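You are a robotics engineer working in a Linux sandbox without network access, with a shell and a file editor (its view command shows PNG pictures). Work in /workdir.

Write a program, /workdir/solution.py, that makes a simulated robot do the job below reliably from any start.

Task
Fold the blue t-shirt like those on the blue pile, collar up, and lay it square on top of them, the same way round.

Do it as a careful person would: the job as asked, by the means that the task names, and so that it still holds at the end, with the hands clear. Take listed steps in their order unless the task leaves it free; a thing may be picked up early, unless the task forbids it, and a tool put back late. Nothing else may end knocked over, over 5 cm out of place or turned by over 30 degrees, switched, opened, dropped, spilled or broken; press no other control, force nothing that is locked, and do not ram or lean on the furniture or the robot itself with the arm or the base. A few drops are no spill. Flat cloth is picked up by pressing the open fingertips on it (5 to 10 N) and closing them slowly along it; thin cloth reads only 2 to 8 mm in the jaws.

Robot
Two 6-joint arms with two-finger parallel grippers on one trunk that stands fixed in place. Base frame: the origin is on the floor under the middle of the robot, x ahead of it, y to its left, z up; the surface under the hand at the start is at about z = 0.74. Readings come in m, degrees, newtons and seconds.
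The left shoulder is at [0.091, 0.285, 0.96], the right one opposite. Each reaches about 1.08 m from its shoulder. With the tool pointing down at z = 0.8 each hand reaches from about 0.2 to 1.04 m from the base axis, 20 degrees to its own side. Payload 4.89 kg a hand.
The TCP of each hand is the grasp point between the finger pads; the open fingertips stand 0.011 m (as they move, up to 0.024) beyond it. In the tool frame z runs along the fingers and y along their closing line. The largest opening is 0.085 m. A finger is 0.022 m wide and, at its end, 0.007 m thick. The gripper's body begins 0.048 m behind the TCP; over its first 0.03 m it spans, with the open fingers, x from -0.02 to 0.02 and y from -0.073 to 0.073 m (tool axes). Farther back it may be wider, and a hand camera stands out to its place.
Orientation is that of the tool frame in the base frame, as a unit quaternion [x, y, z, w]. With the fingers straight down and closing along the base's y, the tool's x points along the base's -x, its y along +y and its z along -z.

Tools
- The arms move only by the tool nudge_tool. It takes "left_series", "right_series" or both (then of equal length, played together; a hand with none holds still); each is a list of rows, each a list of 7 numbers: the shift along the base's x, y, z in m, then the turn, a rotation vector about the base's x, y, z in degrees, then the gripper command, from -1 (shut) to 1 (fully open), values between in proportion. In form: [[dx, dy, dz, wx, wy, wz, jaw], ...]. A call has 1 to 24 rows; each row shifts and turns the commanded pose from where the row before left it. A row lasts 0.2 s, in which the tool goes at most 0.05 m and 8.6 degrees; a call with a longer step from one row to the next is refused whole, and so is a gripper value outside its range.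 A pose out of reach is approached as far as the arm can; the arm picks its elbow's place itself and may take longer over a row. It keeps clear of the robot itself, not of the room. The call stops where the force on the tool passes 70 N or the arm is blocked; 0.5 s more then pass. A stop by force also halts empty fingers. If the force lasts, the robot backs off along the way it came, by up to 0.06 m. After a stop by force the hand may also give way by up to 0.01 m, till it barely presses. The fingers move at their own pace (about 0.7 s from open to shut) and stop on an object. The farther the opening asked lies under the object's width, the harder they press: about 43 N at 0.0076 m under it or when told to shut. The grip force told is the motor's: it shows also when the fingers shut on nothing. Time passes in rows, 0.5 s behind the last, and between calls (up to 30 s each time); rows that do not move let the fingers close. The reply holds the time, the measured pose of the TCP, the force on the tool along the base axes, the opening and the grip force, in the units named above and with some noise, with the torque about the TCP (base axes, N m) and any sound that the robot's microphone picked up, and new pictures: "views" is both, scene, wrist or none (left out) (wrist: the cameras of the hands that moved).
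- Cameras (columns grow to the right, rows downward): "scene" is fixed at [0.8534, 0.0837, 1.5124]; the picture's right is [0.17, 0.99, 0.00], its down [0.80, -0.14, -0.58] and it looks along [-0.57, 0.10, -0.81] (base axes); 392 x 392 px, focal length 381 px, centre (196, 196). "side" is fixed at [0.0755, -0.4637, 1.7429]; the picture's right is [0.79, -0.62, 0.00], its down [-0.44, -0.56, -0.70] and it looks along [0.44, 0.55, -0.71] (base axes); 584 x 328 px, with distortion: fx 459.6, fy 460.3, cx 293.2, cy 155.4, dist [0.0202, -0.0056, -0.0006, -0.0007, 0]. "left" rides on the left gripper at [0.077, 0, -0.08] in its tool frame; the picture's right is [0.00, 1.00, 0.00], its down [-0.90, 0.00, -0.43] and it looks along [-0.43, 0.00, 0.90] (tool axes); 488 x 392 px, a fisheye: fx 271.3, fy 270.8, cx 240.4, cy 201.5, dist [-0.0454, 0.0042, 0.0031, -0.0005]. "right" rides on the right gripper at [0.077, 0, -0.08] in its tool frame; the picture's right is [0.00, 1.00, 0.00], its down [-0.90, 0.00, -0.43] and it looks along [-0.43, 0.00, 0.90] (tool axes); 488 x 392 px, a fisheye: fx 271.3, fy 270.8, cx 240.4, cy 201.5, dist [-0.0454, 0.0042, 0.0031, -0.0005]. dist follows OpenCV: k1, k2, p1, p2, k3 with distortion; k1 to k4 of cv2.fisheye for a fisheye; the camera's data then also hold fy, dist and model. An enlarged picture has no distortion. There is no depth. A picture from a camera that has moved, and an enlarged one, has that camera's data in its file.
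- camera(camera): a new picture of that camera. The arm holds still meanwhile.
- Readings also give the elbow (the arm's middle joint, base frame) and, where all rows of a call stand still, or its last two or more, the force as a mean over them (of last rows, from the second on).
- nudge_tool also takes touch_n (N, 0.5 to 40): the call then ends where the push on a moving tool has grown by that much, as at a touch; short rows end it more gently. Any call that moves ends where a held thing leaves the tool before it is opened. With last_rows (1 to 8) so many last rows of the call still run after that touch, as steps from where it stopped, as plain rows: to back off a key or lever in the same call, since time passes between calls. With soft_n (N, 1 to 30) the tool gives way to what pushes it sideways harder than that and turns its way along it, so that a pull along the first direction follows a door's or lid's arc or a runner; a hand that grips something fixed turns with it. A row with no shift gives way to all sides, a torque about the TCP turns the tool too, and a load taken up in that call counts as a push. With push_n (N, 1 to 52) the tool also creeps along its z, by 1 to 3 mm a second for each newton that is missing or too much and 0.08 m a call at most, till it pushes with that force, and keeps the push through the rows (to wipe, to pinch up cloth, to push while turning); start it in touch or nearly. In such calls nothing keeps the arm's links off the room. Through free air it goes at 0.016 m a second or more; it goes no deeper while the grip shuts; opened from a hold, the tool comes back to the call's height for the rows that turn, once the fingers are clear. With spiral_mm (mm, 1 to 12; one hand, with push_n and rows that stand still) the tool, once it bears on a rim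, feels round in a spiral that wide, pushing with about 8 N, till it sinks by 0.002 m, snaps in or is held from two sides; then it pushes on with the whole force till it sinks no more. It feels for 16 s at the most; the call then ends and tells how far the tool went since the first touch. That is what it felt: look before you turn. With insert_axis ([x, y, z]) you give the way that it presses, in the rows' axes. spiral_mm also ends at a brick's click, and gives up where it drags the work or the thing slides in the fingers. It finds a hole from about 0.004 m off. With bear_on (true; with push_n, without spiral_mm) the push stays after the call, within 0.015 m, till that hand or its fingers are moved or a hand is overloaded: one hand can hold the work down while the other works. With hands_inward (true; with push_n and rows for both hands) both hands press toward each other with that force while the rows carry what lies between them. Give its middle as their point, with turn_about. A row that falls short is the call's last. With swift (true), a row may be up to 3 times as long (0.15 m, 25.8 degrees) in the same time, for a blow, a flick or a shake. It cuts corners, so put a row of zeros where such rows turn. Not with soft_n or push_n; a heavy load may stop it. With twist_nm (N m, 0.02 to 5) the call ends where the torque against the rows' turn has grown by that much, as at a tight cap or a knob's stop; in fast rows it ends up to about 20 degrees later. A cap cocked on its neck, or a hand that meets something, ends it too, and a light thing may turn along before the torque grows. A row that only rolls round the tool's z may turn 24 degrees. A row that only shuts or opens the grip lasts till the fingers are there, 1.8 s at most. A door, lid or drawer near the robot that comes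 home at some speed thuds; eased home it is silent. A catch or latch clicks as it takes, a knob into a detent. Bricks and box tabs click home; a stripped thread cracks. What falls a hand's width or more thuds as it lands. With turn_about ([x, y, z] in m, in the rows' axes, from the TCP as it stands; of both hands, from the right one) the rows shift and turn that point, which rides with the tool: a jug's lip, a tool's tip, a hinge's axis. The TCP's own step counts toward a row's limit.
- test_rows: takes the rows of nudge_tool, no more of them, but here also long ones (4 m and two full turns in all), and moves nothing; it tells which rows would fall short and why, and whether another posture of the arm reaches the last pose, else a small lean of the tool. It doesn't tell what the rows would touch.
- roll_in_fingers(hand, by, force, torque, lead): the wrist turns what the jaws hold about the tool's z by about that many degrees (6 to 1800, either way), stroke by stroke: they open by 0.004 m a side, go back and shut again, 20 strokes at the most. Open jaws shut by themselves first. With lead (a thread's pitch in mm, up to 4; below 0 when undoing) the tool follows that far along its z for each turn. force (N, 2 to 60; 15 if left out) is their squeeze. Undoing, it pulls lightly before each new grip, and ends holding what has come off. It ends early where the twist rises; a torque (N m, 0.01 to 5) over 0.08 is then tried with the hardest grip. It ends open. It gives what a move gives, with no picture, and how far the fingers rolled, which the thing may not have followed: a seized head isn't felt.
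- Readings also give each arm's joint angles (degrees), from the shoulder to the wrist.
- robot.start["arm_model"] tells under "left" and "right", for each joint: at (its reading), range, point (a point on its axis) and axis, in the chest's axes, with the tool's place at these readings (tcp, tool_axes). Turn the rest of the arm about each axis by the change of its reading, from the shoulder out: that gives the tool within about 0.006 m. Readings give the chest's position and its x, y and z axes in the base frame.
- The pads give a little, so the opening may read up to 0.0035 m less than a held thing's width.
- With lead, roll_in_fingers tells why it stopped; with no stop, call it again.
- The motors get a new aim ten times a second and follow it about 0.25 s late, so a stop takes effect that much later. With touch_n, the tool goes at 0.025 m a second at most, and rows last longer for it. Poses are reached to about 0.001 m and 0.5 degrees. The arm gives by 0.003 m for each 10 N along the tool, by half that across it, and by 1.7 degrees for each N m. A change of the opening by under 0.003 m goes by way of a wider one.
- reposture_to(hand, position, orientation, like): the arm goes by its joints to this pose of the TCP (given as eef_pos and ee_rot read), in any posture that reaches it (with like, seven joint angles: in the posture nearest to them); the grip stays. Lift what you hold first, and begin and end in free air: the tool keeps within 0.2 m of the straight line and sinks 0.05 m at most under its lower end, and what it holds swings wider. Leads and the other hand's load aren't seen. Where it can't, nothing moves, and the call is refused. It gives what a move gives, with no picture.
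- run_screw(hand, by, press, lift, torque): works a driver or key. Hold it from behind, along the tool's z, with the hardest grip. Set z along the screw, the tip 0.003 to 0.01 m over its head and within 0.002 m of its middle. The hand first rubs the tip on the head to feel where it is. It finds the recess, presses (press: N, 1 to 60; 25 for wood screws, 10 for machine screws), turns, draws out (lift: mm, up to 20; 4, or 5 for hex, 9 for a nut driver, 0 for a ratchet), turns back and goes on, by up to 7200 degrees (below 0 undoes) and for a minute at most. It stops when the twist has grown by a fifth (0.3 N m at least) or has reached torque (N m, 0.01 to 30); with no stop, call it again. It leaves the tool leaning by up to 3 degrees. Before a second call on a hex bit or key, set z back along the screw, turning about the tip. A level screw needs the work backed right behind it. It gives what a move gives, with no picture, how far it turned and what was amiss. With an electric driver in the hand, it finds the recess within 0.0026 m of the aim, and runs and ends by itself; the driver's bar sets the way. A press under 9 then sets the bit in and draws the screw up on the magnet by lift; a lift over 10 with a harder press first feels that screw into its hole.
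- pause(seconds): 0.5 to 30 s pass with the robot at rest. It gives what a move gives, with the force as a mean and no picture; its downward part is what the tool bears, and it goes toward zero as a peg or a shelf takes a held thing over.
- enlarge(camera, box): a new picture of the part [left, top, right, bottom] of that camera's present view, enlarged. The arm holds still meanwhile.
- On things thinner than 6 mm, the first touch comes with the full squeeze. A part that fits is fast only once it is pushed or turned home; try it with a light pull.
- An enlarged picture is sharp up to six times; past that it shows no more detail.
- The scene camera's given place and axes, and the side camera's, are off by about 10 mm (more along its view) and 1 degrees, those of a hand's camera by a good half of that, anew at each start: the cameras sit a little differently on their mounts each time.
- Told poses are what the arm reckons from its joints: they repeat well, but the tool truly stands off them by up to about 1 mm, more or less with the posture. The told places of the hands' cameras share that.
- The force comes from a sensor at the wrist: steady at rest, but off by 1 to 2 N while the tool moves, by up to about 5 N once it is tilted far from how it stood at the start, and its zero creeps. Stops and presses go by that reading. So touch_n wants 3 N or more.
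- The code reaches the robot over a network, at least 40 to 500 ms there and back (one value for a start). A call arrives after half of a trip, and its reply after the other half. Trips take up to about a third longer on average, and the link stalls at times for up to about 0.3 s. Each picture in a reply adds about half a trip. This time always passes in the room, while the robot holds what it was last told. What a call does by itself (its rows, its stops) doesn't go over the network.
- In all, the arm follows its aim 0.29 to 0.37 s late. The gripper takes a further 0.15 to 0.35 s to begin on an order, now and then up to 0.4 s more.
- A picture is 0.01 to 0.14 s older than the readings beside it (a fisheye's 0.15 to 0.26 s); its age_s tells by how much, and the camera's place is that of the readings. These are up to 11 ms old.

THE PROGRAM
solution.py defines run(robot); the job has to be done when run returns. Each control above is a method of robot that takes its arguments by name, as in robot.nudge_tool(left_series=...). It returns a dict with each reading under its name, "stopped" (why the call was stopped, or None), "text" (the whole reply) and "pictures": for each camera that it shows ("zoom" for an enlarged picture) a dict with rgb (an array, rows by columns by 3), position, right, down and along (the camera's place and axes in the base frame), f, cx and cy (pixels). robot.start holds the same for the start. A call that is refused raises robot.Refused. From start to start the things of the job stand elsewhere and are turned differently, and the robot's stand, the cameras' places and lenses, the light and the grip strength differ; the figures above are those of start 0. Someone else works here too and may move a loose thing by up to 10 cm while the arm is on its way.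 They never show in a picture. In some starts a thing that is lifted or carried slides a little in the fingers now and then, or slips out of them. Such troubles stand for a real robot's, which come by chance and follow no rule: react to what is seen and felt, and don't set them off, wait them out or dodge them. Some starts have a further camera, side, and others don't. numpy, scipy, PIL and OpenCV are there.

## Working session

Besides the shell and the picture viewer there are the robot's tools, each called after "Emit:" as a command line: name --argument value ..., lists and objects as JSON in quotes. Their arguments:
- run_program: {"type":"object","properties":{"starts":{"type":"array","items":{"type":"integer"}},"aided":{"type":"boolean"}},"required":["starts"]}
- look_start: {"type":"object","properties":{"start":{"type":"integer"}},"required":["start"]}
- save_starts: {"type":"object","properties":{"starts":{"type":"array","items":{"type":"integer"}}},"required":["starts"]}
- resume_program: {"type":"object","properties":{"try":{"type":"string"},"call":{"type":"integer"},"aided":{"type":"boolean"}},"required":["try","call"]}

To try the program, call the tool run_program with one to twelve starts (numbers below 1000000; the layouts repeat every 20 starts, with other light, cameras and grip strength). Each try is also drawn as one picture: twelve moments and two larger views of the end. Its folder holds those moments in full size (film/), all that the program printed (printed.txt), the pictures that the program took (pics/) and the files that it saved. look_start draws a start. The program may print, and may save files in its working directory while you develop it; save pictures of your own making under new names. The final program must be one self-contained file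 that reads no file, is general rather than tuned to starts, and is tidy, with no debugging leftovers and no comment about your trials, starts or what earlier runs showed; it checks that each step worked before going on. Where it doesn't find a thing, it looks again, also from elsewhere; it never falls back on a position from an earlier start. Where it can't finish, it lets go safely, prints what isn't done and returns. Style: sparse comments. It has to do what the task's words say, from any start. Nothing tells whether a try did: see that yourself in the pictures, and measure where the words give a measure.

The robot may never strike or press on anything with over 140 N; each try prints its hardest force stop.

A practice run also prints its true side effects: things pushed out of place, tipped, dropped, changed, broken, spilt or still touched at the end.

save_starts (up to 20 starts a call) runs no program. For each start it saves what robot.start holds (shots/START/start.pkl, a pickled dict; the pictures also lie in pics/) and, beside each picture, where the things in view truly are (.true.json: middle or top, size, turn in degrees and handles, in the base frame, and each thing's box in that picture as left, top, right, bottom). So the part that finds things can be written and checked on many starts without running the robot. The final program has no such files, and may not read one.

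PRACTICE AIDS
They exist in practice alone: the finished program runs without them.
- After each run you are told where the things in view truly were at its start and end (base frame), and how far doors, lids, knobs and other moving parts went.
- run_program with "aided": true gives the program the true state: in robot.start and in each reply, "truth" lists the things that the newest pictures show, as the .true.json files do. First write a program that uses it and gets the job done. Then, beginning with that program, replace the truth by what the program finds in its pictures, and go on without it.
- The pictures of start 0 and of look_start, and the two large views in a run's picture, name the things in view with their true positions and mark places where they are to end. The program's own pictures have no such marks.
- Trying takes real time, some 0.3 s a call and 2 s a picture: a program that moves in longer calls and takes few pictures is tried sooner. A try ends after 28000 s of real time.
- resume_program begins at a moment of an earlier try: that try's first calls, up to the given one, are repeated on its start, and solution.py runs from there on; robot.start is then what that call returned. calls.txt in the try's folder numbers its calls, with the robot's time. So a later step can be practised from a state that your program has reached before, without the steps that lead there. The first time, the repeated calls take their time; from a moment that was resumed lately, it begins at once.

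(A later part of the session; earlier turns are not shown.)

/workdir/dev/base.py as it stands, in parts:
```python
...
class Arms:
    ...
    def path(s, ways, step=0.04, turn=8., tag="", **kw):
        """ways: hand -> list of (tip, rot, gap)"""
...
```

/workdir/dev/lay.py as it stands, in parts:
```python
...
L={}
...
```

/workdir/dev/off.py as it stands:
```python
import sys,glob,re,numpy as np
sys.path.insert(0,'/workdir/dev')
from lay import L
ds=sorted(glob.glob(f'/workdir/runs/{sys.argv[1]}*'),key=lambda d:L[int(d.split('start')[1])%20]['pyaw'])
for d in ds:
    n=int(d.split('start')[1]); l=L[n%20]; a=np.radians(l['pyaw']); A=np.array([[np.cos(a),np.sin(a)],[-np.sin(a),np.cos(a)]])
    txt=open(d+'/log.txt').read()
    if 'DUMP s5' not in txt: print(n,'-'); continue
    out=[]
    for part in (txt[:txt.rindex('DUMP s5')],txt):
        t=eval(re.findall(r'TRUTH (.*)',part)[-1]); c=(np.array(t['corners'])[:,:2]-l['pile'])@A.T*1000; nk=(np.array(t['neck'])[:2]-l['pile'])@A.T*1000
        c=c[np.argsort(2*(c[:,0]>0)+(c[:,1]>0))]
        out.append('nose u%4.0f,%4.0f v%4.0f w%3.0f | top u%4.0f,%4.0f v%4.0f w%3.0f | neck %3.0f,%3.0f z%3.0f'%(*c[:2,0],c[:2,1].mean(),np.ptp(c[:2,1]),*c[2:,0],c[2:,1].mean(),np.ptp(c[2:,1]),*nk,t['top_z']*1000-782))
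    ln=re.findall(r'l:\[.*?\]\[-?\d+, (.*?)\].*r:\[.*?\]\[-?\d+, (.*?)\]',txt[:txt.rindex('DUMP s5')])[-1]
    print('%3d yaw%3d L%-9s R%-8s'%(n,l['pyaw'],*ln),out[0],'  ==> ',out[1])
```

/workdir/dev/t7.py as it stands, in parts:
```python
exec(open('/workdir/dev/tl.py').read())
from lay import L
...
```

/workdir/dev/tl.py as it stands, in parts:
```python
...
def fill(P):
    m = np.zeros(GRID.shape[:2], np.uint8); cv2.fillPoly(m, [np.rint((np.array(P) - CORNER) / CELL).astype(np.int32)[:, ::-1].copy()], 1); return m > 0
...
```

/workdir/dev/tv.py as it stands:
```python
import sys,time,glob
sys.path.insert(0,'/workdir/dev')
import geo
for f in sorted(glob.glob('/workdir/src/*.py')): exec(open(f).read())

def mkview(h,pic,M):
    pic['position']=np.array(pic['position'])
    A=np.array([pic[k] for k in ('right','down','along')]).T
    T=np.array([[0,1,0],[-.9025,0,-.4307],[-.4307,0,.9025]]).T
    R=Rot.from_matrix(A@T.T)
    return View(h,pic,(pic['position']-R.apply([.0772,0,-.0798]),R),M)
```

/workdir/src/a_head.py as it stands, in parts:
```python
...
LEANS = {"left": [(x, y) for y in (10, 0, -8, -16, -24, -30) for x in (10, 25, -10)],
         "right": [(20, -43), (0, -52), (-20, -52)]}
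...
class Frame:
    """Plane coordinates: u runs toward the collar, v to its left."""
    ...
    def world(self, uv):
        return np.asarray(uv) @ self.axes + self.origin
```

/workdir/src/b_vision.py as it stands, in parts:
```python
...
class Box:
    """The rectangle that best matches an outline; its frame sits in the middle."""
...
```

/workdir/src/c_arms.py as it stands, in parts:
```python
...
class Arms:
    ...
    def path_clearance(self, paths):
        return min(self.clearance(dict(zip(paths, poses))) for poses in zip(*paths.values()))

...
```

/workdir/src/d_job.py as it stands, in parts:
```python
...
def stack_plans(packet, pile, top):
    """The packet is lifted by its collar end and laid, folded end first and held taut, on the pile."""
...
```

```bash
cd /workdir; cat dev/tl.py | head -30; cat dev/lay.py | head -30; python3 -c "
import sys; sys.path.insert(0,'dev')
from lay import L
for n,l in L.items(): print(n,l)"; python3 dev/off.py 026; python3 dev/off.py 024
```

```text
exec(open('/workdir/dev/tv.py').read())
import json
from PIL import Image
def fill(P):
    m = np.zeros(GRID.shape[:2], np.uint8); cv2.fillPoly(m, [np.rint((np.array(P) - CORNER) / CELL).astype(np.int32)[:, ::-1].copy()], 1); return m > 0
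def load(f,M):
    pic=json.load(open(f[:-4]+'.json')); pic['rgb']=np.array(Image.open(f).convert('RGB'))
    return mkview('left' if 'left' in f else 'right',pic,M)
def own(views,z,pile):
    m=cloth_map(views,TABLE_Z+z); return blobs(m&~grow(pile,12))[0]
def score(views,mask,pile):
    o=[]
    for view in views:
        near = np.linalg.norm(GRID - view.tool[0][:2], axis=2) < 0.07
        extra = surplus(view, mask, TABLE_Z + 0.004) & near & ~grow(pile, 0.04 / CELL)
        o.append(area(missing(view, mask, TABLE_Z + 0.004) | extra))
    return max(o)*1e4
SH=[(0,0),(10,0),(-10,0),(0,10),(0,-10)]
import json,glob,numpy as np
L={}
for n in range(20):
    T={}
    for f in glob.glob(f'/workdir/shots/{n}/pics/*.true.json'):
        d=json.load(open(f)); d=d if isinstance(d,list) else d.get('things',d)
        for t in d:
            k=t['name']+(str(t['centre'][2]) if 'folded blue' in t['name'] else ''); T[k]=t
    s=T['blue t-shirt']; c=np.array(s['own_corners'])[:,:2]; hem=c[:2].mean(0); d=c[1]-c[0]; yaw=np.degrees(np.arctan2(-d[0],d[1]))
    ps=sorted([t for k,t in T.items() if 'folded blue' in k],key=lambda t:-t['centre'][2]); p=ps[0]; tr=T.get('white order tray')
    L[n]=dict(hem=hem,yaw=yaw,pile=np.array(p['centre'][:2]),pyaw=p['yaw']+90,tray=np.array(tr['centre'][:2]),tsize=tr['size'],tips=c[2:],ps=ps)
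def boxdist(P,c,yaw,l,w):
    a=np.radians(yaw); q=(P-c)@np.array([[np.cos(a),-np.sin(a)],[np.sin(a),np.cos(a)]]); return np.linalg.norm(np.maximum(abs(q)-[l/2,w/2],0))
if __name__=='__main__':
    for n,l in L.items():
        print(n,l['pyaw'],len(l['ps']),'tip-pile %.3f'%min(boxdist(l['tips'][0],np.array(p['centre'][:2]),p['yaw']+90,.229,.189) for p in l['ps']),'tip-tray %.3f'%boxdist(l['tips'][1],l['tray'],0,l['tsize'][1],l['tsize'][0]), 'dy pile-shirt %.3f'%(l['pile'][1]-l['hem'][1]-0.3*np.sin(np.radians(l['yaw']))))
0 {'hem': array([0.3165, 0.1425]), 'yaw': np.float64(-0.8602323469173496), 'pile': array([0.497, 0.495]), 'pyaw': 2.0, 'tray': array([ 0.5  , -0.285]), 'tsize': [0.21, 0.34, 0.04], 'tips': array([[ 0.666,  0.39 ],
       [ 0.659, -0.115]]), 'ps': [{'name': 'folded blue t-shirt', 'centre': [0.497, 0.495, 0.771], 'size': [0.189, 0.229, 0.021], 'yaw': -88.0, 'tilt': 0, 'foot_top_z': [0.761, 0.782], 'box': [250, 5, 412, 188]}, {'name': 'folded blue t-shirt', 'centre': [0.507, 0.5, 0.75], 'size': [0.189, 0.229, 0.021], 'yaw': -91.0, 'tilt': 0, 'foot_top_z': [0.738, 0.762]}]}
1 {'hem': array([0.3755, 0.1205]), 'yaw': np.float64(0.17205888072788206), 'pile': array([0.454, 0.545]), 'pyaw': 2.0, 'tray': array([ 0.5  , -0.285]), 'tsize': [0.21, 0.34, 0.04], 'tips': array([[ 0.721,  0.375],
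       [ 0.723, -0.13 ]]), 'ps': [{'name': 'folded blue t-shirt', 'centre': [0.454, 0.545, 0.771], 'size': [0.189, 0.229, 0.021], 'yaw': -88.0, 'tilt': 0, 'foot_top_z': [0.761, 0.782], 'box': [285, 53, 411, 199]}, {'name': 'folded blue t-shirt', 'centre': [0.464, 0.55, 0.75], 'size': [0.189, 0.229, 0.021], 'yaw': -91.0, 'tilt': 0, 'foot_top_z': [0.738, 0.762]}]}
2 {'hem': array([0.2025, 0.0235]), 'yaw': np.float64(1.8919654183594714), 'pile': array([0.353, 0.444]), 'pyaw': 6.0, 'tray': array([ 0.4  , -0.385]), 'tsize': [0.21, 0.34, 0.04], 'tips': array([[ 0.541,  0.287],
       [ 0.557, -0.217]]), 'ps': [{'name': 'folded blue t-shirt', 'centre': [0.353, 0.444, 0.771], 'size': [0.189, 0.229, 0.021], 'yaw': -84.0, 'tilt': 0, 'foot_top_z': [0.761, 0.782], 'box': [310, -86, 498, 84]}, {'name': 'folded blue t-shirt', 'centre': [0.365, 0.453, 0.75], 'size': [0.189, 0.229, 0.021], 'yaw': -86.0, 'tilt': 0, 'foot_top_z': [0.738, 0.762], 'box': [309, -79, 458, 69]}]}
3 {'hem': array([0.361, 0.047]), 'yaw': np.float64(2.4146565208507926), 'pile': array([0.571, 0.452]), 'pyaw': 8.0, 'tray': array([ 0.5  , -0.335]), 'tsize': [0.21, 0.34, 0.04], 'tips': array([[ 0.696,  0.314],
       [ 0.718, -0.19 ]]), 'ps': [{'name': 'folded blue t-shirt', 'centre': [0.571, 0.452, 0.771], 'size': [0.189, 0.229, 0.021], 'yaw': -82.0, 'tilt': 0, 'foot_top_z': [0.761, 0.782], 'box': [299, 64, 425, 230]}, {'name': 'folded blue t-shirt', 'centre': [0.582, 0.463, 0.75], 'size': [0.189, 0.229, 0.021], 'yaw': -84.0, 'tilt': 0, 'foot_top_z': [0.738, 0.762]}]}
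4 {'hem': array([ 0.271 , -0.0055]), 'yaw': np.float64(6.2071669578668685), 'pile': array([0.484, 0.4  ]), 'pyaw': 11.0, 'tray': array([ 0.4  , -0.385]), 'tsize': [0.21, 0.34, 0.04], 'tips': array([[ 0.588,  0.283],
       [ 0.643, -0.219]]), 'ps': [{'name': 'folded blue t-shirt', 'centre': [0.484, 0.4, 0.771], 'size': [0.189, 0.229, 0.021], 'yaw': -79.0, 'tilt': 0, 'foot_top_z': [0.761, 0.782], 'box': [114, -88, 337, 75]}, {'name': 'folded blue t-shirt', 'centre': [0.494, 0.412, 0.75], 'size': [0.189, 0.229, 0.021], 'yaw': -81.0, 'tilt': 0, 'foot_top_z': [0.738, 0.762], 'box': [182, -75, 334, 72]}]}
5 {'hem': array([0.271 , 0.0415]), 'yaw': np.float64(5.522008069070957), 'pile': array([0.442, 0.458]), 'pyaw': 15.0, 'tray': array([ 0.4  , -0.335]), 'tsize': [0.21, 0.34, 0.04], 'tips': array([[ 0.591,  0.326],
       [ 0.64 , -0.177]]), 'ps': [{'name': 'folded blue t-shirt', 'centre': [0.442, 0.458, 0.771], 'size': [0.189, 0.229, 0.021], 'yaw': -75.0, 'tilt': 0, 'foot_top_z': [0.761, 0.782], 'box': [220, -57, 400, 124]}, {'name': 'folded blue t-shirt', 'centre': [0.452, 0.47, 0.75], 'size': [0.189, 0.229, 0.021], 'yaw': -78.0, 'tilt': 0, 'foot_top_z': [0.738, 0.762], 'box': [284, 74, 391, 124]}]}
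6 {'hem': array([0.296, 0.018]), 'yaw': np.float64(3.1033593217433753), 'pile': array([0.398, 0.418]), 'pyaw': -8.0, 'tray': array([ 0.45 , -0.385]), 'tsize': [0.21, 0.34, 0.04], 'tips': array([[ 0.628,  0.289],
       [ 0.654, -0.215]]), 'ps': [{'name': 'folded blue t-shirt', 'centre': [0.398, 0.418, 0.771], 'size': [0.189, 0.229, 0.021], 'yaw': -98.0, 'tilt': 0, 'foot_top_z': [0.761, 0.782], 'box': [292, -67, 488, 133]}, {'name': 'folded blue t-shirt', 'centre': [0.408, 0.415, 0.75], 'size': [0.189, 0.229, 0.021], 'yaw': -100.0, 'tilt': 0, 'foot_top_z': [0.738, 0.762], 'box': [308, 22, 431, 122]}]}
7 {'hem': array([0.2585, 0.022 ]), 'yaw': np.float64(-2.2423638785824975), 'pile': array([0.537, 0.415]), 'pyaw': -15.0, 'tray': array([ 0.45 , -0.385]), 'tsize': [0.21, 0.34, 0.04], 'tips': array([[ 0.615,  0.26 ],
       [ 0.594, -0.244]]), 'ps': [{'name': 'folded blue t-shirt', 'centre': [0.537, 0.415, 0.771], 'size': [0.189, 0.229, 0.021], 'yaw': -105.0, 'tilt': 0, 'foot_top_z': [0.761, 0.782], 'box': [163, -73, 402, 126]}, {'name': 'folded blue t-shirt', 'centre': [0.547, 0.415, 0.75], 'size': [0.189, 0.229, 0.021], 'yaw': -108.0, 'tilt': 0, 'foot_top_z': [0.738, 0.762], 'box': [172, -28, 394, 129]}]}
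8 {'hem': array([0.2675, 0.0035]), 'yaw': np.float64(-0.17205888072788203), 'pile': array([0.455, 0.395]), 'pyaw': -6.0, 'tray': array([ 0.45 , -0.385]), 'tsize': [0.21, 0.34, 0.04], 'tips': array([[ 0.614,  0.255],
       [ 0.614, -0.25 ]]), 'ps': [{'name': 'folded blue t-shirt', 'centre': [0.455, 0.395, 0.771], 'size': [0.189, 0.229, 0.021], 'yaw': -96.0, 'tilt': 0, 'foot_top_z': [0.761, 0.782], 'box': [220, -73, 402, 85]}, {'name': 'folded blue t-shirt', 'centre': [0.465, 0.392, 0.75], 'size': [0.189, 0.229, 0.021], 'yaw': -98.0, 'tilt': 0, 'foot_top_z': [0.738, 0.762], 'box': [222, -49, 398, 90]}]}
9 {'hem': array([ 0.331, -0.003]), 'yaw': np.float64(3.4473868518652004), 'pile': array([0.471, 0.42 ]), 'pyaw': 4.0, 'tray': array([ 0.45 , -0.385]), 'tsize': [0.21, 0.34, 0.04], 'tips': array([[ 0.661,  0.27 ],
       [ 0.693, -0.233]]), 'ps': [{'name': 'folded blue t-shirt', 'centre': [0.471, 0.42, 0.771], 'size': [0.189, 0.229, 0.021], 'yaw': -86.0, 'tilt': 0, 'foot_top_z': [0.761, 0.782], 'box': [288, -18, 430, 140]}, {'name': 'folded blue t-shirt', 'centre': [0.483, 0.426, 0.75], 'size': [0.189, 0.229, 0.021], 'yaw': -88.0, 'tilt': 0, 'foot_top_z': [0.738, 0.762], 'box': [300, 88, 403, 136]}]}
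10 {'hem': array([0.1885, 0.0235]), 'yaw': np.float64(-0.8602323469173497), 'pile': array([0.377, 0.427]), 'pyaw': 7.0, 'tray': array([ 0.4  , -0.385]), 'tsize': [0.21, 0.34, 0.04], 'tips': array([[ 0.539,  0.271],
       [ 0.531, -0.234]]), 'ps': [{'name': 'folded blue t-shirt', 'centre': [0.377, 0.427, 0.771], 'size': [0.189, 0.229, 0.021], 'yaw': -83.0, 'tilt': 0, 'foot_top_z': [0.761, 0.782], 'box': [285, -76, 467, 112]}, {'name': 'folded blue t-shirt', 'centre': [0.389, 0.436, 0.75], 'size': [0.189, 0.229, 0.021], 'yaw': -86.0, 'tilt': 0, 'foot_top_z': [0.738, 0.762], 'box': [304, 27, 429, 103]}]}
11 {'hem': array([0.2895, 0.0425]), 'yaw': np.float64(-1.5481576989779693), 'pile': array([0.401, 0.429]), 'pyaw': 11.0, 'tray': array([ 0.45 , -0.385]), 'tsize': [0.21, 0.34, 0.04], 'tips': array([[ 0.642,  0.286],
       [ 0.629, -0.218]]), 'ps': [{'name': 'folded blue t-shirt', 'centre': [0.401, 0.429, 0.771], 'size': [0.189, 0.229, 0.021], 'yaw': -79.0, 'tilt': 0, 'foot_top_z': [0.761, 0.782], 'box': [280, -90, 470, 67]}, {'name': 'folded blue t-shirt', 'centre': [0.411, 0.441, 0.75], 'size': [0.189, 0.229, 0.021], 'yaw': -81.0, 'tilt': 0, 'foot_top_z': [0.738, 0.762], 'box': [296, -30, 440, 59]}]}
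12 {'hem': array([0.3875, 0.1175]), 'yaw': np.float64(2.922472668024906), 'pile': array([0.617, 0.508]), 'pyaw': -12.0, 'tray': array([ 0.55 , -0.285]), 'tsize': [0.21, 0.34, 0.04], 'tips': array([[ 0.721,  0.387],
       [ 0.747, -0.117]]), 'ps': [{'name': 'folded blue t-shirt', 'centre': [0.617, 0.508, 0.771], 'size': [0.189, 0.229, 0.021], 'yaw': -102.0, 'tilt': 0, 'foot_top_z': [0.761, 0.782], 'box': [223, 127, 359, 267]}, {'name': 'folded blue t-shirt', 'centre': [0.627, 0.506, 0.75], 'size': [0.189, 0.229, 0.021], 'yaw': -105.0, 'tilt': 0, 'foot_top_z': [0.738, 0.762]}]}
13 {'hem': array([0.2485, 0.0355]), 'yaw': np.float64(0.516164229764837), 'pile': array([0.52 , 0.424]), 'pyaw': 12.0, 'tray': array([ 0.45 , -0.385]), 'tsize': [0.21, 0.34, 0.04], 'tips': array([[ 0.592,  0.29 ],
       [ 0.597, -0.214]]), 'ps': [{'name': 'folded blue t-shirt', 'centre': [0.52, 0.424, 0.771], 'size': [0.189, 0.229, 0.021], 'yaw': -78.0, 'tilt': 0, 'foot_top_z': [0.761, 0.782], 'box': [201, -63, 390, 117]}, {'name': 'folded blue t-shirt', 'centre': [0.531, 0.436, 0.75], 'size': [0.189, 0.229, 0.021], 'yaw': -81.0, 'tilt': 0, 'foot_top_z': [0.738, 0.762], 'box': [249, 70, 378, 116]}]}
14 {'hem': array([0.312 , 0.0065]), 'yaw': np.float64(2.750834795881235), 'pile': array([0.382, 0.373]), 'pyaw': 8.0, 'tray': array([ 0.45 , -0.385]), 'tsize': [0.21, 0.34, 0.04], 'tips': array([[ 0.646,  0.275],
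       [ 0.67 , -0.229]]), 'ps': [{'name': 'folded blue t-shirt', 'centre': [0.382, 0.373, 0.771], 'size': [0.189, 0.229, 0.021], 'yaw': -82.0, 'tilt': 0, 'foot_top_z': [0.761, 0.782], 'box': [247, -91, 449, 69]}, {'name': 'folded blue t-shirt', 'centre': [0.393, 0.383, 0.75], 'size': [0.189, 0.229, 0.021], 'yaw': -85.0, 'tilt': 0, 'foot_top_z': [0.738, 0.762], 'box': [261, 2, 416, 62]}]}
15 {'hem': array([0.2445, 0.1075]), 'yaw': np.float64(0.8602323469173496), 'pile': array([0.344, 0.5  ]), 'pyaw': 2.0, 'tray': array([ 0.4  , -0.285]), 'tsize': [0.21, 0.34, 0.04], 'tips': array([[ 0.587,  0.365],
       [ 0.595, -0.139]]), 'ps': [{'name': 'folded blue t-shirt', 'centre': [0.344, 0.5, 0.771], 'size': [0.189, 0.229, 0.021], 'yaw': -88.0, 'tilt': 0, 'foot_top_z': [0.761, 0.782], 'box': [147, -60, 327, 85]}, {'name': 'folded blue t-shirt', 'centre': [0.355, 0.505, 0.75], 'size': [0.189, 0.229, 0.021], 'yaw': -90.0, 'tilt': 0, 'foot_top_z': [0.738, 0.762], 'box': [179, -48, 329, 87]}]}
16 {'hem': array([ 0.259, -0.009]), 'yaw': np.float64(4.477879573849648), 'pile': array([0.512, 0.444]), 'pyaw': 1.0, 'tray': array([ 0.45 , -0.385]), 'tsize': [0.21, 0.34, 0.04], 'tips': array([[ 0.585,  0.269],
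       [ 0.624, -0.234]]), 'ps': [{'name': 'folded blue t-shirt', 'centre': [0.512, 0.444, 0.771], 'size': [0.189, 0.229, 0.021], 'yaw': -89.0, 'tilt': 0, 'foot_top_z': [0.761, 0.782], 'box': [262, 4, 406, 162]}, {'name': 'folded blue t-shirt', 'centre': [0.522, 0.447, 0.75], 'size': [0.189, 0.229, 0.021], 'yaw': -92.0, 'tilt': 0, 'foot_top_z': [0.738, 0.762], 'box': [332, 150, 357, 159]}]}
17 {'hem': array([0.2   , 0.0355]), 'yaw': np.float64(-2.407413844340109), 'pile': array([0.497, 0.395]), 'pyaw': 20.0, 'tray': array([ 0.4  , -0.385]), 'tsize': [0.21, 0.34, 0.04], 'tips': array([[ 0.556,  0.273],
       [ 0.535, -0.231]]), 'ps': [{'name': 'folded blue t-shirt', 'centre': [0.497, 0.395, 0.771], 'size': [0.189, 0.229, 0.021], 'yaw': -70.0, 'tilt': 0, 'foot_top_z': [0.761, 0.782], 'box': [185, -75, 412, 130]}, {'name': 'folded blue t-shirt', 'centre': [0.506, 0.404, 0.75], 'size': [0.189, 0.229, 0.021], 'yaw': -72.0, 'tilt': 0, 'foot_top_z': [0.738, 0.762], 'box': [287, 66, 400, 129]}]}
18 {'hem': array([0.3305, 0.0255]), 'yaw': np.float64(0.8602323469173497), 'pile': array([0.432, 0.392]), 'pyaw': -17.0, 'tray': array([ 0.45 , -0.385]), 'tsize': [0.21, 0.34, 0.04], 'tips': array([[ 0.673,  0.283],
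       [ 0.681, -0.221]]), 'ps': [{'name': 'folded blue t-shirt', 'centre': [0.432, 0.392, 0.771], 'size': [0.189, 0.229, 0.021], 'yaw': -107.0, 'tilt': 0, 'foot_top_z': [0.761, 0.782], 'box': [140, -87, 375, 24]}, {'name': 'folded blue t-shirt', 'centre': [0.441, 0.393, 0.75], 'size': [0.189, 0.229, 0.021], 'yaw': -109.0, 'tilt': 0, 'foot_top_z': [0.738, 0.762], 'box': [148, -88, 383, 36]}]}
19 {'hem': array([0.3445, 0.1195]), 'yaw': np.float64(2.2356368961462936), 'pile': array([0.508, 0.496]), 'pyaw': -5.0, 'tray': array([ 0.5  , -0.285]), 'tsize': [0.21, 0.34, 0.04], 'tips': array([[ 0.681,  0.385],
       [ 0.701, -0.12 ]]), 'ps': [{'name': 'folded blue t-shirt', 'centre': [0.508, 0.496, 0.771], 'size': [0.189, 0.229, 0.021], 'yaw': -95.0, 'tilt': 0, 'foot_top_z': [0.761, 0.782], 'box': [285, 24, 431, 185]}, {'name': 'folded blue t-shirt', 'centre': [0.518, 0.495, 0.75], 'size': [0.189, 0.229, 0.021], 'yaw': -97.0, 'tilt': 0, 'foot_top_z': [0.738, 0.762], 'box': [290, 118, 373, 183]}]}
 18 yaw-17 L10, -8    R20, -43  nose u-107,-103 v  20 w184 | top u  69,  75 v  -3 w151 | neck  85, -4 z 52   ==>  nose u-105, -95 v  20 w183 | top u  74, 103 v -12 w173 | neck  96,-13 z 37
  7 yaw-15 L10, -16   R20, -43  nose u-100,-101 v   5 w188 | top u  73,  79 v  -4 w150 | neck  63, -6 z 57   ==>  nose u-100, -90 v   6 w188 | top u  82, 108 v -14 w167 | neck  67,-20 z 38
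 12 yaw-12 L10, -8    R0, -52   nose u-108,-101 v  19 w188 | top u  88,  86 v  -2 w138 | neck  87, -7 z 51   ==>  nose u-108, -90 v  19 w188 | top u  64, 103 v -13 w181 | neck  88,-26 z 36
 19 yaw -5 L10, 0     R20, -43  nose u-107,-106 v   7 w183 | top u  69,  78 v  -3 w153 | neck  84, -2 z 50   ==>  nose u-107,-101 v   7 w183 | top u  83,  95 v  -9 w164 | neck  86,-13 z 37
 16 yaw  1 L10, -24   R20, -43  nose u-104, -89 v  23 w165 | top u  65,  85 v  -7 w138 | neck  81,  1 z 60   ==>  nose u-103, -75 v  23 w164 | top u  81, 121 v -20 w155 | neck  85,-22 z 39
 15 yaw  2 L25, -30   R20, -43  nose u-160,-102 v -98 w  9 | top u-161, -65 v  57 w 52 | neck -76, -9 z199   ==>  nose u-160,-102 v -98 w  9 | top u-161, -65 v  57 w 52 | neck -76, -9 z199
  2 yaw  6 L10, -30   R20, -43  nose u -97, -92 v  10 w186 | top u  71,  54 v   8 w178 | neck  81, -1 z 55   ==>  nose u -99, -85 v  13 w187 | top u  83, 111 v -11 w180 | neck  97, -2 z 38
 14 yaw  8 L10, -8    R20, -43  nose u-100,-105 v   8 w184 | top u  69,  89 v -10 w142 | neck  72,  7 z 53   ==>  nose u -97,-102 v   8 w184 | top u  93,  97 v   5 w174 | neck 101, 12 z 33
 11 yaw 11 L10, -24   R20, -43  nose u-108, -90 v  25 w183 | top u  83,  81 v   0 w129 | neck  93,  5 z 52   ==>  nose u-107, -84 v  23 w181 | top u  74, 105 v  -7 w178 | neck 107, -1 z 34
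 13 yaw 12 L10, -24   R20, -43  nose u -87, -94 v  13 w187 | top u  88,  88 v  -7 w142 | neck  74, 11 z 50   ==>  nose u -86, -90 v  14 w187 | top u  99, 118 v  -6 w175 | neck  95,  9 z 34
  5 yaw 15 L10, -24   R20, -43  nose u-100, -90 v   9 w187 | top u  76,  82 v  -5 w144 | neck  84, 12 z 51   ==>  nose u -99, -85 v   9 w187 | top u  84, 105 v  -7 w183 | neck  92,  1 z 37
 17 yaw 20 L-10, -16  R20, -43  nose u-101, -99 v   8 w188 | top u  66,  80 v  -5 w149 | neck  77, -8 z 50   ==>  nose u-100, -96 v   9 w187 | top u  75,  90 v  -5 w182 | neck  82,-12 z 40
  7 yaw-15 L-10, -8   R20, -43  nose u -92, -86 v   8 w186 | top u  97,  81 v -11 w142 | neck  73,  0 z 61   ==>  nose u -84, -87 v  13 w186 | top u 121, 105 v  33 w160 | neck  83, 16 z 35
  6 yaw -8 L10, -16   R20, -43  nose u -93, -88 v   5 w177 | top u  87,  90 v -12 w137 | neck  80, -6 z 53   ==>  nose u -93, -89 v   5 w177 | top u  96, 100 v   0 w173 | neck  92, -1 z 40
  8 yaw -6 L10, -8    R20, -43  nose u-101, -93 v   6 w173 | top u  88,  84 v -16 w139 | neck  85, -1 z 54   ==>  nose u -98, -93 v   6 w173 | top u 106, 102 v   4 w170 | neck  96,  3 z 34
  1 yaw  2 L10, -8    R20, -43  nose u-105, -99 v  -5 w164 | top u  80,  85 v -19 w155 | neck  72, -8 z 52   ==>  nose u -93, -97 v   1 w165 | top u 107, 101 v  14 w156 | neck  85, 14 z 39
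  0 yaw  2 L10, 0     R20, -43  nose u-103, -90 v   1 w174 | top u  85,  86 v -11 w153 | neck  88,-11 z 51   ==>  nose u -97, -93 v   2 w175 | top u  96,  91 v  11 w142 | neck  91,  2 z 41
  9 yaw  4 L10, -16   R20, -43  nose u-105, -94 v  -3 w176 | top u  73,  82 v -20 w147 | neck  74, -3 z 52   ==>  nose u -90, -94 v  -2 w178 | top u 109, 108 v   7 w167 | neck 101, 12 z 36
  2 yaw  6 L10, -24   R20, -43  nose u -98, -91 v   7 w165 | top u  87,  89 v -13 w132 | neck  79, -2 z 61   ==>  nose u -89, -92 v   4 w172 | top u 115,  99 v  22 w157 | neck  86,  2 z 39
 10 yaw  7 L10, -16   R20, -43  nose u-104,-102 v   6 w185 | top u  72,  87 v -23 w147 | neck  82, -1 z 56   ==>  nose u -96,-104 v   7 w186 | top u 104,  96 v  19 w165 | neck  93, 21 z 33
  3 yaw  8 L10, -16   R20, -43  nose u-102, -97 v  -1 w177 | top u  80,  87 v -20 w142 | neck  82,  2 z 56   ==>  nose u-102, -90 v  -1 w177 | top u  94, 114 v -30 w159 | neck  95,-15 z 37
 11 yaw 11 L10, -16   R20, -43  nose u-103,-100 v  -1 w164 | top u  81,  85 v -18 w131 | neck  72,  2 z 59   ==>  nose u -82, -96 v   7 w164 | top u 120, 105 v  33 w152 | neck  90, 33 z 41
  4 yaw 11 L10, -16   R20, -43  nose u-104, -90 v  11 w171 | top u  77,  85 v -17 w137 | neck  84, -4 z 62   ==>  nose u -91, -97 v  14 w165 | top u 112, 102 v  32 w147 | neck  94, 26 z 37
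  5 yaw 15 L-10, -8   R20, -43  nose u -99, -85 v   7 w173 | top u  83,  80 v -17 w140 | neck  75,-13 z 65   ==>  nose u -89, -86 v  13 w175 | top u 121, 104 v  40 w144 | neck  89, 12 z 36
```

```bash
cd /workdir; cat dev/tv.py | head -20; cat > dev/t11.py <<'E'
exec(open('/workdir/dev/tl.py').read())
from lay import L
class R: start={}
sh=np.array([[-.111,-.088],[.093,-.088],[.115,-.05],[.1,0],[.115,.05],[.093,.088],[-.111,.088]])
for n in map(int,sys.argv[1:]):
    l=L[n]
    arms=Arms(R)
    arms.limits=np.array([l['tray'][0]+.48,.59 if l['tray'][1]<-.36 else .64 if l['tray'][1]<-.3 else .71 if n==1 else .69])
    pile=Box(fill(Frame(l['pile']-[.004,0],l['pyaw']).world(sh)),0)
    packet=Box(fill(Frame([.585,l['hem'][1]+.3*np.sin(np.radians(l['yaw']))],180).world(sh)),180)
    print('layout',n,l['pile'],l['pyaw'])
    lefts=[(x,y) for x in (10,25,40) for y in (0,-16,-30,-40)]
    print('         ',*['%9s'%(str(a).replace(' ',''),) for a in lefts])
    for r in [(20,-43),(30,-38),(35,-35),(40,-30),(45,-30),(40,-40)]:
        o=[]
        for a in lefts:
            LEANS['left']=[a]; LEANS['right']=[r]
            p=next(stack_plans(packet,pile,.782))
            o.append(arms.path_clearance({h:a[2:]+b+c for h,(g,a,b,c) in p.items()}))
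        print('%9s'%(str(r),),*['%9d'%(1000*x) for x in o])
E
python3 dev/t11.py 15 2 10 11 6
```

```text
import sys,time,glob
sys.path.insert(0,'/workdir/dev')
import geo
for f in sorted(glob.glob('/workdir/src/*.py')): exec(open(f).read())

def mkview(h,pic,M):
    pic['position']=np.array(pic['position'])
    A=np.array([pic[k] for k in ('right','down','along')]).T
    T=np.array([[0,1,0],[-.9025,0,-.4307],[-.4307,0,.9025]]).T
    R=Rot.from_matrix(A@T.T)
    return View(h,pic,(pic['position']-R.apply([.0772,0,-.0798]),R),M)
layout 15 [0.344 0.5  ] 2.0
             (10,0)  (10,-16)  (10,-30)  (10,-40)    (25,0)  (25,-16)  (25,-30)  (25,-40)    (40,0)  (40,-16)  (40,-30)  (40,-40)
(20, -43)       -61       -64       -51       -28       -64       -54       -31       -19       -58       -41       -21        -7
(30, -38)       -44       -46       -29       -34       -45       -31        -9       -25       -36       -18         0       -16
(35, -35)       -36       -36       -17       -37       -35       -20        -8       -32       -24        -6         6       -23
(40, -30)       -28       -24       -14       -40       -22        -5       -16       -42       -10         1        -4       -36
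(45, -30)       -27       -19       -10       -35       -16         1       -17       -44        -6         2        -8       -39
(40, -40)       -36       -37       -17       -26       -36       -20        -1       -28       -25        -6         7       -10
layout 2 [0.353 0.444] 6.0
             (10,0)  (10,-16)  (10,-30)  (10,-40)    (25,0)  (25,-16)  (25,-30)  (25,-40)    (40,0)  (40,-16)  (40,-30)  (40,-40)
(20, -43)       -35       -19         3       -24       -53       -18         4        -9       -67       -16         0        -8
(30, -38)       -35       -16        -5       -32       -53       -18         0       -23       -67       -16         0        -9
(35, -35)       -35       -16        -8       -35       -53       -18        -6       -31       -67       -16         0       -18
(40, -30)       -35       -16       -12       -39       -53       -18       -15       -41       -67       -16        -3       -38
(45, -30)       -35       -16        -9       -34       -53       -18       -16       -43       -67       -16        -7       -40
(40, -40)       -35       -16         1       -25       -53       -18         0       -26       -67       -16         0        -9
layout 10 [0.377 0.427] 7.0
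             (10,0)  (10,-16)  (10,-30)  (10,-40)    (25,0)  (25,-16)  (25,-30)  (25,-40)    (40,0)  (40,-16)  (40,-30)  (40,-40)
(20, -43)       -30         0         3       -23       -45        -9         5        -9       -58       -23         5        -9
(30, -38)       -30         0        -4       -32       -45        -9         0       -23       -58       -23         4       -10
(35, -35)       -30         0        -8       -35       -45        -9        -6       -31       -58       -23         3       -18
(40, -30)       -30         0       -12       -39       -45        -9       -15       -41       -58       -23        -2       -38
(45, -30)       -30         0        -9       -34       -45        -9       -16       -43       -58       -23        -6       -40
(40, -40)       -30         0         2       -25       -45        -9         0       -26       -58       -23         4       -10
layout 11 [0.401 0.429] 11.0
             (10,0)  (10,-16)  (10,-30)  (10,-40)    (25,0)  (25,-16)  (25,-30)  (25,-40)    (40,0)  (40,-16)  (40,-30)  (40,-40)
(20, -43)       -37        -7         5       -22       -51       -16         3       -11       -64       -29         3       -10
(30, -38)       -37        -7        -3       -31       -51       -16         1       -25       -64       -29         2       -12
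(35, -35)       -37        -7        -6       -34       -51       -16        -5       -32       -64       -29         1       -22
(40, -30)       -37        -7       -11       -38       -51       -16       -14       -40       -64       -29        -4       -39
(45, -30)       -37        -7        -8       -33       -51       -16       -15       -42       -64       -29        -7       -41
(40, -40)       -37        -7         3       -23       -51       -16         0       -26       -64       -29         2       -13
layout 6 [0.398 0.418] -8.0
             (10,0)  (10,-16)  (10,-30)  (10,-40)    (25,0)  (25,-16)  (25,-30)  (25,-40)    (40,0)  (40,-16)  (40,-30)  (40,-40)
(20, -43)       -22         8        -1       -28       -34        17        10       -11       -44         9        14        -1
(30, -38)       -22        15        -9       -37       -34        10        -4       -28       -44         9         5        -3
(35, -35)       -22        15       -12       -39       -34         6       -11       -35       -44         3         0       -12
(40, -30)       -22        14       -17       -41       -34         1       -20       -44       -44        -5        -8       -33
(45, -30)       -22        15       -13       -35       -34         3       -20       -45       -44        -5       -12       -37
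(40, -40)       -22        15        -1       -28       -34        15        -4       -31       -44         9         5       -13
```

```bash
cd /workdir; ls runs/026_start11 runs/026_start11/pics | tail -40; tail -30 runs/026_start11/log.txt | cut -c1-300; cat dev/ends.py
```

```text
028_right.json
028_right.png
031_left.json
031_left.png
032_right.json
032_right.png
042_left.json
042_left.png
043_right.json
043_right.png
046_left.json
046_left.png
047_right.json
047_right.png
060_left.json
060_left.png
061_right.json
061_right.png
063_right.json
063_right.png
076_left.json
076_left.png
077_right.json
077_right.png
079_left.json
079_left.png
083_left.json
083_left.png
084_right.json
084_right.png
093_right.json
093_right.png
095_left.json
095_left.png
096_right.json
096_right.png
100_left.json
100_left.png
108_left.json
108_left.png
DUMP s4 110.6
[114.3|710] n11 l:[0.416, 0.417, 0.984][0, 18, -5] F[0.5, 0.1] g85.3/0 r:[0.45, -0.18, 1.02][0, 0, 0] F[-0.4, -0.2] g84.8/0 
   TRUTH {'corners': [[0.481, 0.127, 0.75], [0.479, -0.052, 0.748], [0.694, -0.055, 0.757], [0.692, 0.124, 0.769]], 'top_z': 0.776, 'own_corners': [[0.51, 0.076, 0.75], [0.516, 0.006, 0.75], [0.562, 0.09, 0.755], [0.568, -0.015, 0.751]], 'lies_open': 0.28, 'neck': [0.472, 0.039, 0.742]}
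pile c[0.395, 0.428] yaw12.5 L0.213 W0.178 taper0.013 fill0.99 over0.006
[121.6|719] n24 l:[0.515, 0.114, 0.86][-152, -4, 6] F[0.2, 0.4] g58.8/0 r:[0.513, -0.042, 0.859][152, -3, -7] F[-0.7, 0.0] g59.2/0 
[122.9|721] n2 l:[0.514, 0.114, 0.801][-152, -4, 6] F[0.4, 0.4] g58.8/0 r:[0.514, -0.042, 0.8][152, -3, -7] F[-0.7, -0.3] g59.2/0 
   TRUTH {'corners': [[0.481, 0.127, 0.75], [0.479, -0.052, 0.748], [0.694, -0.055, 0.757], [0.692, 0.124, 0.769]], 'top_z': 0.776, 'own_corners': [[0.51, 0.076, 0.75], [0.516, 0.006, 0.75], [0.562, 0.09, 0.755], [0.568, -0.015, 0.751]], 'lies_open': 0.28, 'neck': [0.472, 0.039, 0.742]}
[124.8|732] n2 l:[0.515, 0.114, 0.748][-152, -4, 6] F[-0.3, 0.3] g58.8/0 r:[0.514, -0.042, 0.748][152, -3, -7] F[-0.9, 0.1] g59.2/0 
[126.7|757] n5P l:[0.516, 0.114, 0.739][-152, -4, 6] F[0.8, 4.9] g59.2/0 r:[0.515, -0.041, 0.74][152, -4, -7] F[-0.9, 5.2] g59.6/1 
[129.0|800] n7P l:[0.526, 0.093, 0.746][-152, -10, 18] F[0.6, 4.9] g7.6/21 r:[0.526, -0.019, 0.746][152, -10, -18] F[-2.6, 5.0] g8.0/11 
[134.8|893] n24 l:[0.687, 0.109, 0.995][-83, 1, 54] F[-3.0, 1.4] g7.1/20 r:[0.688, -0.015, 0.994][85, 2, -60] F[-1.6, 1.1] g7.6/10 
[140.4|1001] n24 l:[0.423, 0.33, 0.995][-15, 10, -24] F[-5.9, 0.3] g7.1/20 r:[0.441, 0.202, 0.995][40, 20, -43] F[4.7, 0.9] g7.6/11 
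[142.5|1045] n6 l:[0.273, 0.455, 0.995][-15, 10, -23] F[-7.3, 0.4] g7.1/21 r:[0.301, 0.323, 0.995][40, 20, -43] F[6.3, 0.6] g7.6/11 
   TRUTH {'corners': [[0.222, 0.487, 0.885], [0.259, 0.308, 0.905], [0.328, 0.327, 1.006], [0.25, 0.495, 0.872]], 'top_z': 1.022, 'own_corners': [[0.294, 0.433, 0.984], [0.307, 0.363, 0.994], [0.259, 0.447, 0.967], [0.27, 0.354, 0.934]], 'lies_open': 0.12, 'neck': [0.325, 0.399, 0.991]}
[146.1|1121] n12 l:[0.438, 0.513, 0.808][-16, 10, -24] F[-8.7, 0.5] g7.1/20 r:[0.468, 0.378, 0.808][41, 20, -43] F[7.3, 0.2] g7.6/11 
   TRUTH {'corners': [[0.29, 0.526, 0.776], [0.308, 0.343, 0.785], [0.495, 0.382, 0.82], [0.468, 0.508, 0.8]], 'top_z': 0.834, 'own_corners': [[0.458, 0.491, 0.797], [0.474, 0.418, 0.808], [0.408, 0.499, 0.796], [0.391, 0.404, 0.799]], 'lies_open': 0.24, 'neck': [0.491, 0.452, 0.799]}
DUMP s5 146.1
[151.3|1200] n19 l:[0.454, 0.57, 0.864][-15, 10, -32] F[0.3, -0.9] g34.9/0 r:[0.488, 0.353, 0.87][40, 20, -43] F[-1.6, 1.5] g35.1/0 
[155.4|1205] n16 l:[0.414, 0.417, 0.984][0, 18, -12] F[0.5, 0.1] g85.3/0 r:[0.45, -0.18, 1.019][0, 0, 0] F[0.1, -0.1] g85.3/0 
   TRUTH {'corners': [[0.297, 0.525, 0.776], [0.309, 0.343, 0.784], [0.49, 0.354, 0.8], [0.485, 0.519, 0.795]], 'top_z': 0.817, 'own_corners': [[0.47, 0.477, 0.793], [0.481, 0.411, 0.79], [0.416, 0.492, 0.797], [0.394, 0.4, 0.799]], 'lies_open': 0.26, 'neck': [0.497, 0.44, 0.783]}
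DUMP s6 155.4
[157.8|1208] n6 l:[0.464, 0.444, 0.832][12, 0, 0] F[-0.1, 0.3] g45.2/0 r:[0.451, -0.18, 1.02][0, 0, 0] F[-0.8, 0.0] g85.3/0 
[163.4|1271] n24 l:[0.465, 0.443, 0.784][12, 0, 1] F[-0.8, 14.2] g56.8/3 
[169.1|1346] n24 l:[0.422, 0.434, 0.773][12, 0, 0] F[0.1, 7.5] g88.1/1 
[171.0|1368] n5 l:[0.42, 0.434, 0.821][12, 0, 0] F[0.4, 0.0] g85.3/0 
[173.1|1381] n6 l:[0.415, 0.418, 1.004][0, 18, -5] F[0.6, 0.0] g85.3/0 r:[0.45, -0.18, 1.02][0, 0, 0] F[-0.8, 0.2] g85.3/0 
   TRUTH {'corners': [[0.297, 0.524, 0.775], [0.309, 0.342, 0.785], [0.492, 0.349, 0.796], [0.488, 0.53, 0.796]], 'top_z': 0.816, 'own_corners': [[0.473, 0.483, 0.791], [0.482, 0.41, 0.79], [0.418, 0.497, 0.792], [0.397, 0.398, 0.797]], 'lies_open': 0.27, 'neck': [0.506, 0.448, 0.783]}
pile c[0.4, 0.439] yaw4.6 L0.218 W0.195 taper-0.018 fill0.98 over0.010
[175.1|1384] n4 l:[0.415, 0.418, 1.014][0, 18, -5] F[0.5, 0.3] g85.3/0 r:[0.45, -0.18, 1.03][0, 0, 0] F[0.0, 0.0] g85.3/0 
[177.6|1386] n7 l:[0.5, 0.28, 1.02][0, 0, 0] F[0.5, 0.1] g85.3/0 r:[0.45, -0.18, 1.02][0, 0, 0] F[-0.2, -0.6] g85.3/0 
import sys,glob,cv2,numpy as np,re
run=sys.argv[1]; kind=sys.argv[2]; k=int(sys.argv[3])
ds=sorted(glob.glob(f'/workdir/runs/{run}*'),key=lambda d:int(d.split('start')[1]))
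ims=[]
for d in ds:
    f=sorted(glob.glob(d+f'/pics/*_{kind}.png'))[k]; im=cv2.imread(f)
    if len(sys.argv)>4:
        x,y,r=map(int,sys.argv[4].split(',')); im=im[max(0,y-r):y+r,max(0,x-r):x+r]
    im=cv2.resize(im,(400,400),interpolation=cv2.INTER_CUBIC); cv2.putText(im,d.split('start')[1],(3,20),0,.7,(0,0,255),2); ims.append(im)
while len(ims)%4: ims.append(0*ims[0])
cv2.imwrite('/workdir/my/'+(sys.argv[5] if len(sys.argv)>5 else 's')+'.png',np.vstack([np.hstack(ims[i:i+4]) for i in range(0,len(ims),4)]))
```

```bash
cd /workdir; python3 - <<'E'
import cv2,glob,numpy as np
rows=[]
for n in (11,14,18):
    fs=sorted(glob.glob(f'runs/026_start{n}/pics/*.png'))
    fs=fs[-5:] if n==11 else fs[-6:-1]
    print(fs)
    rows.append(np.hstack([cv2.imread(f) for f in (fs[0],fs[1],fs[2],fs[4])]))
cv2.imwrite('my/s.png',np.vstack(rows))
E
```

```text
['runs/026_start11/pics/093_right.png', 'runs/026_start11/pics/095_left.png', 'runs/026_start11/pics/096_right.png', 'runs/026_start11/pics/100_left.png', 'runs/026_start11/pics/108_left.png']
['runs/026_start14/pics/097_right.png', 'runs/026_start14/pics/099_left.png', 'runs/026_start14/pics/100_right.png', 'runs/026_start14/pics/104_left.png', 'runs/026_start14/pics/112_left.png']
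['runs/026_start18/pics/098_right.png', 'runs/026_start18/pics/101_left.png', 'runs/026_start18/pics/102_right.png', 'runs/026_start18/pics/106_left.png', 'runs/026_start18/pics/114_left.png']
```

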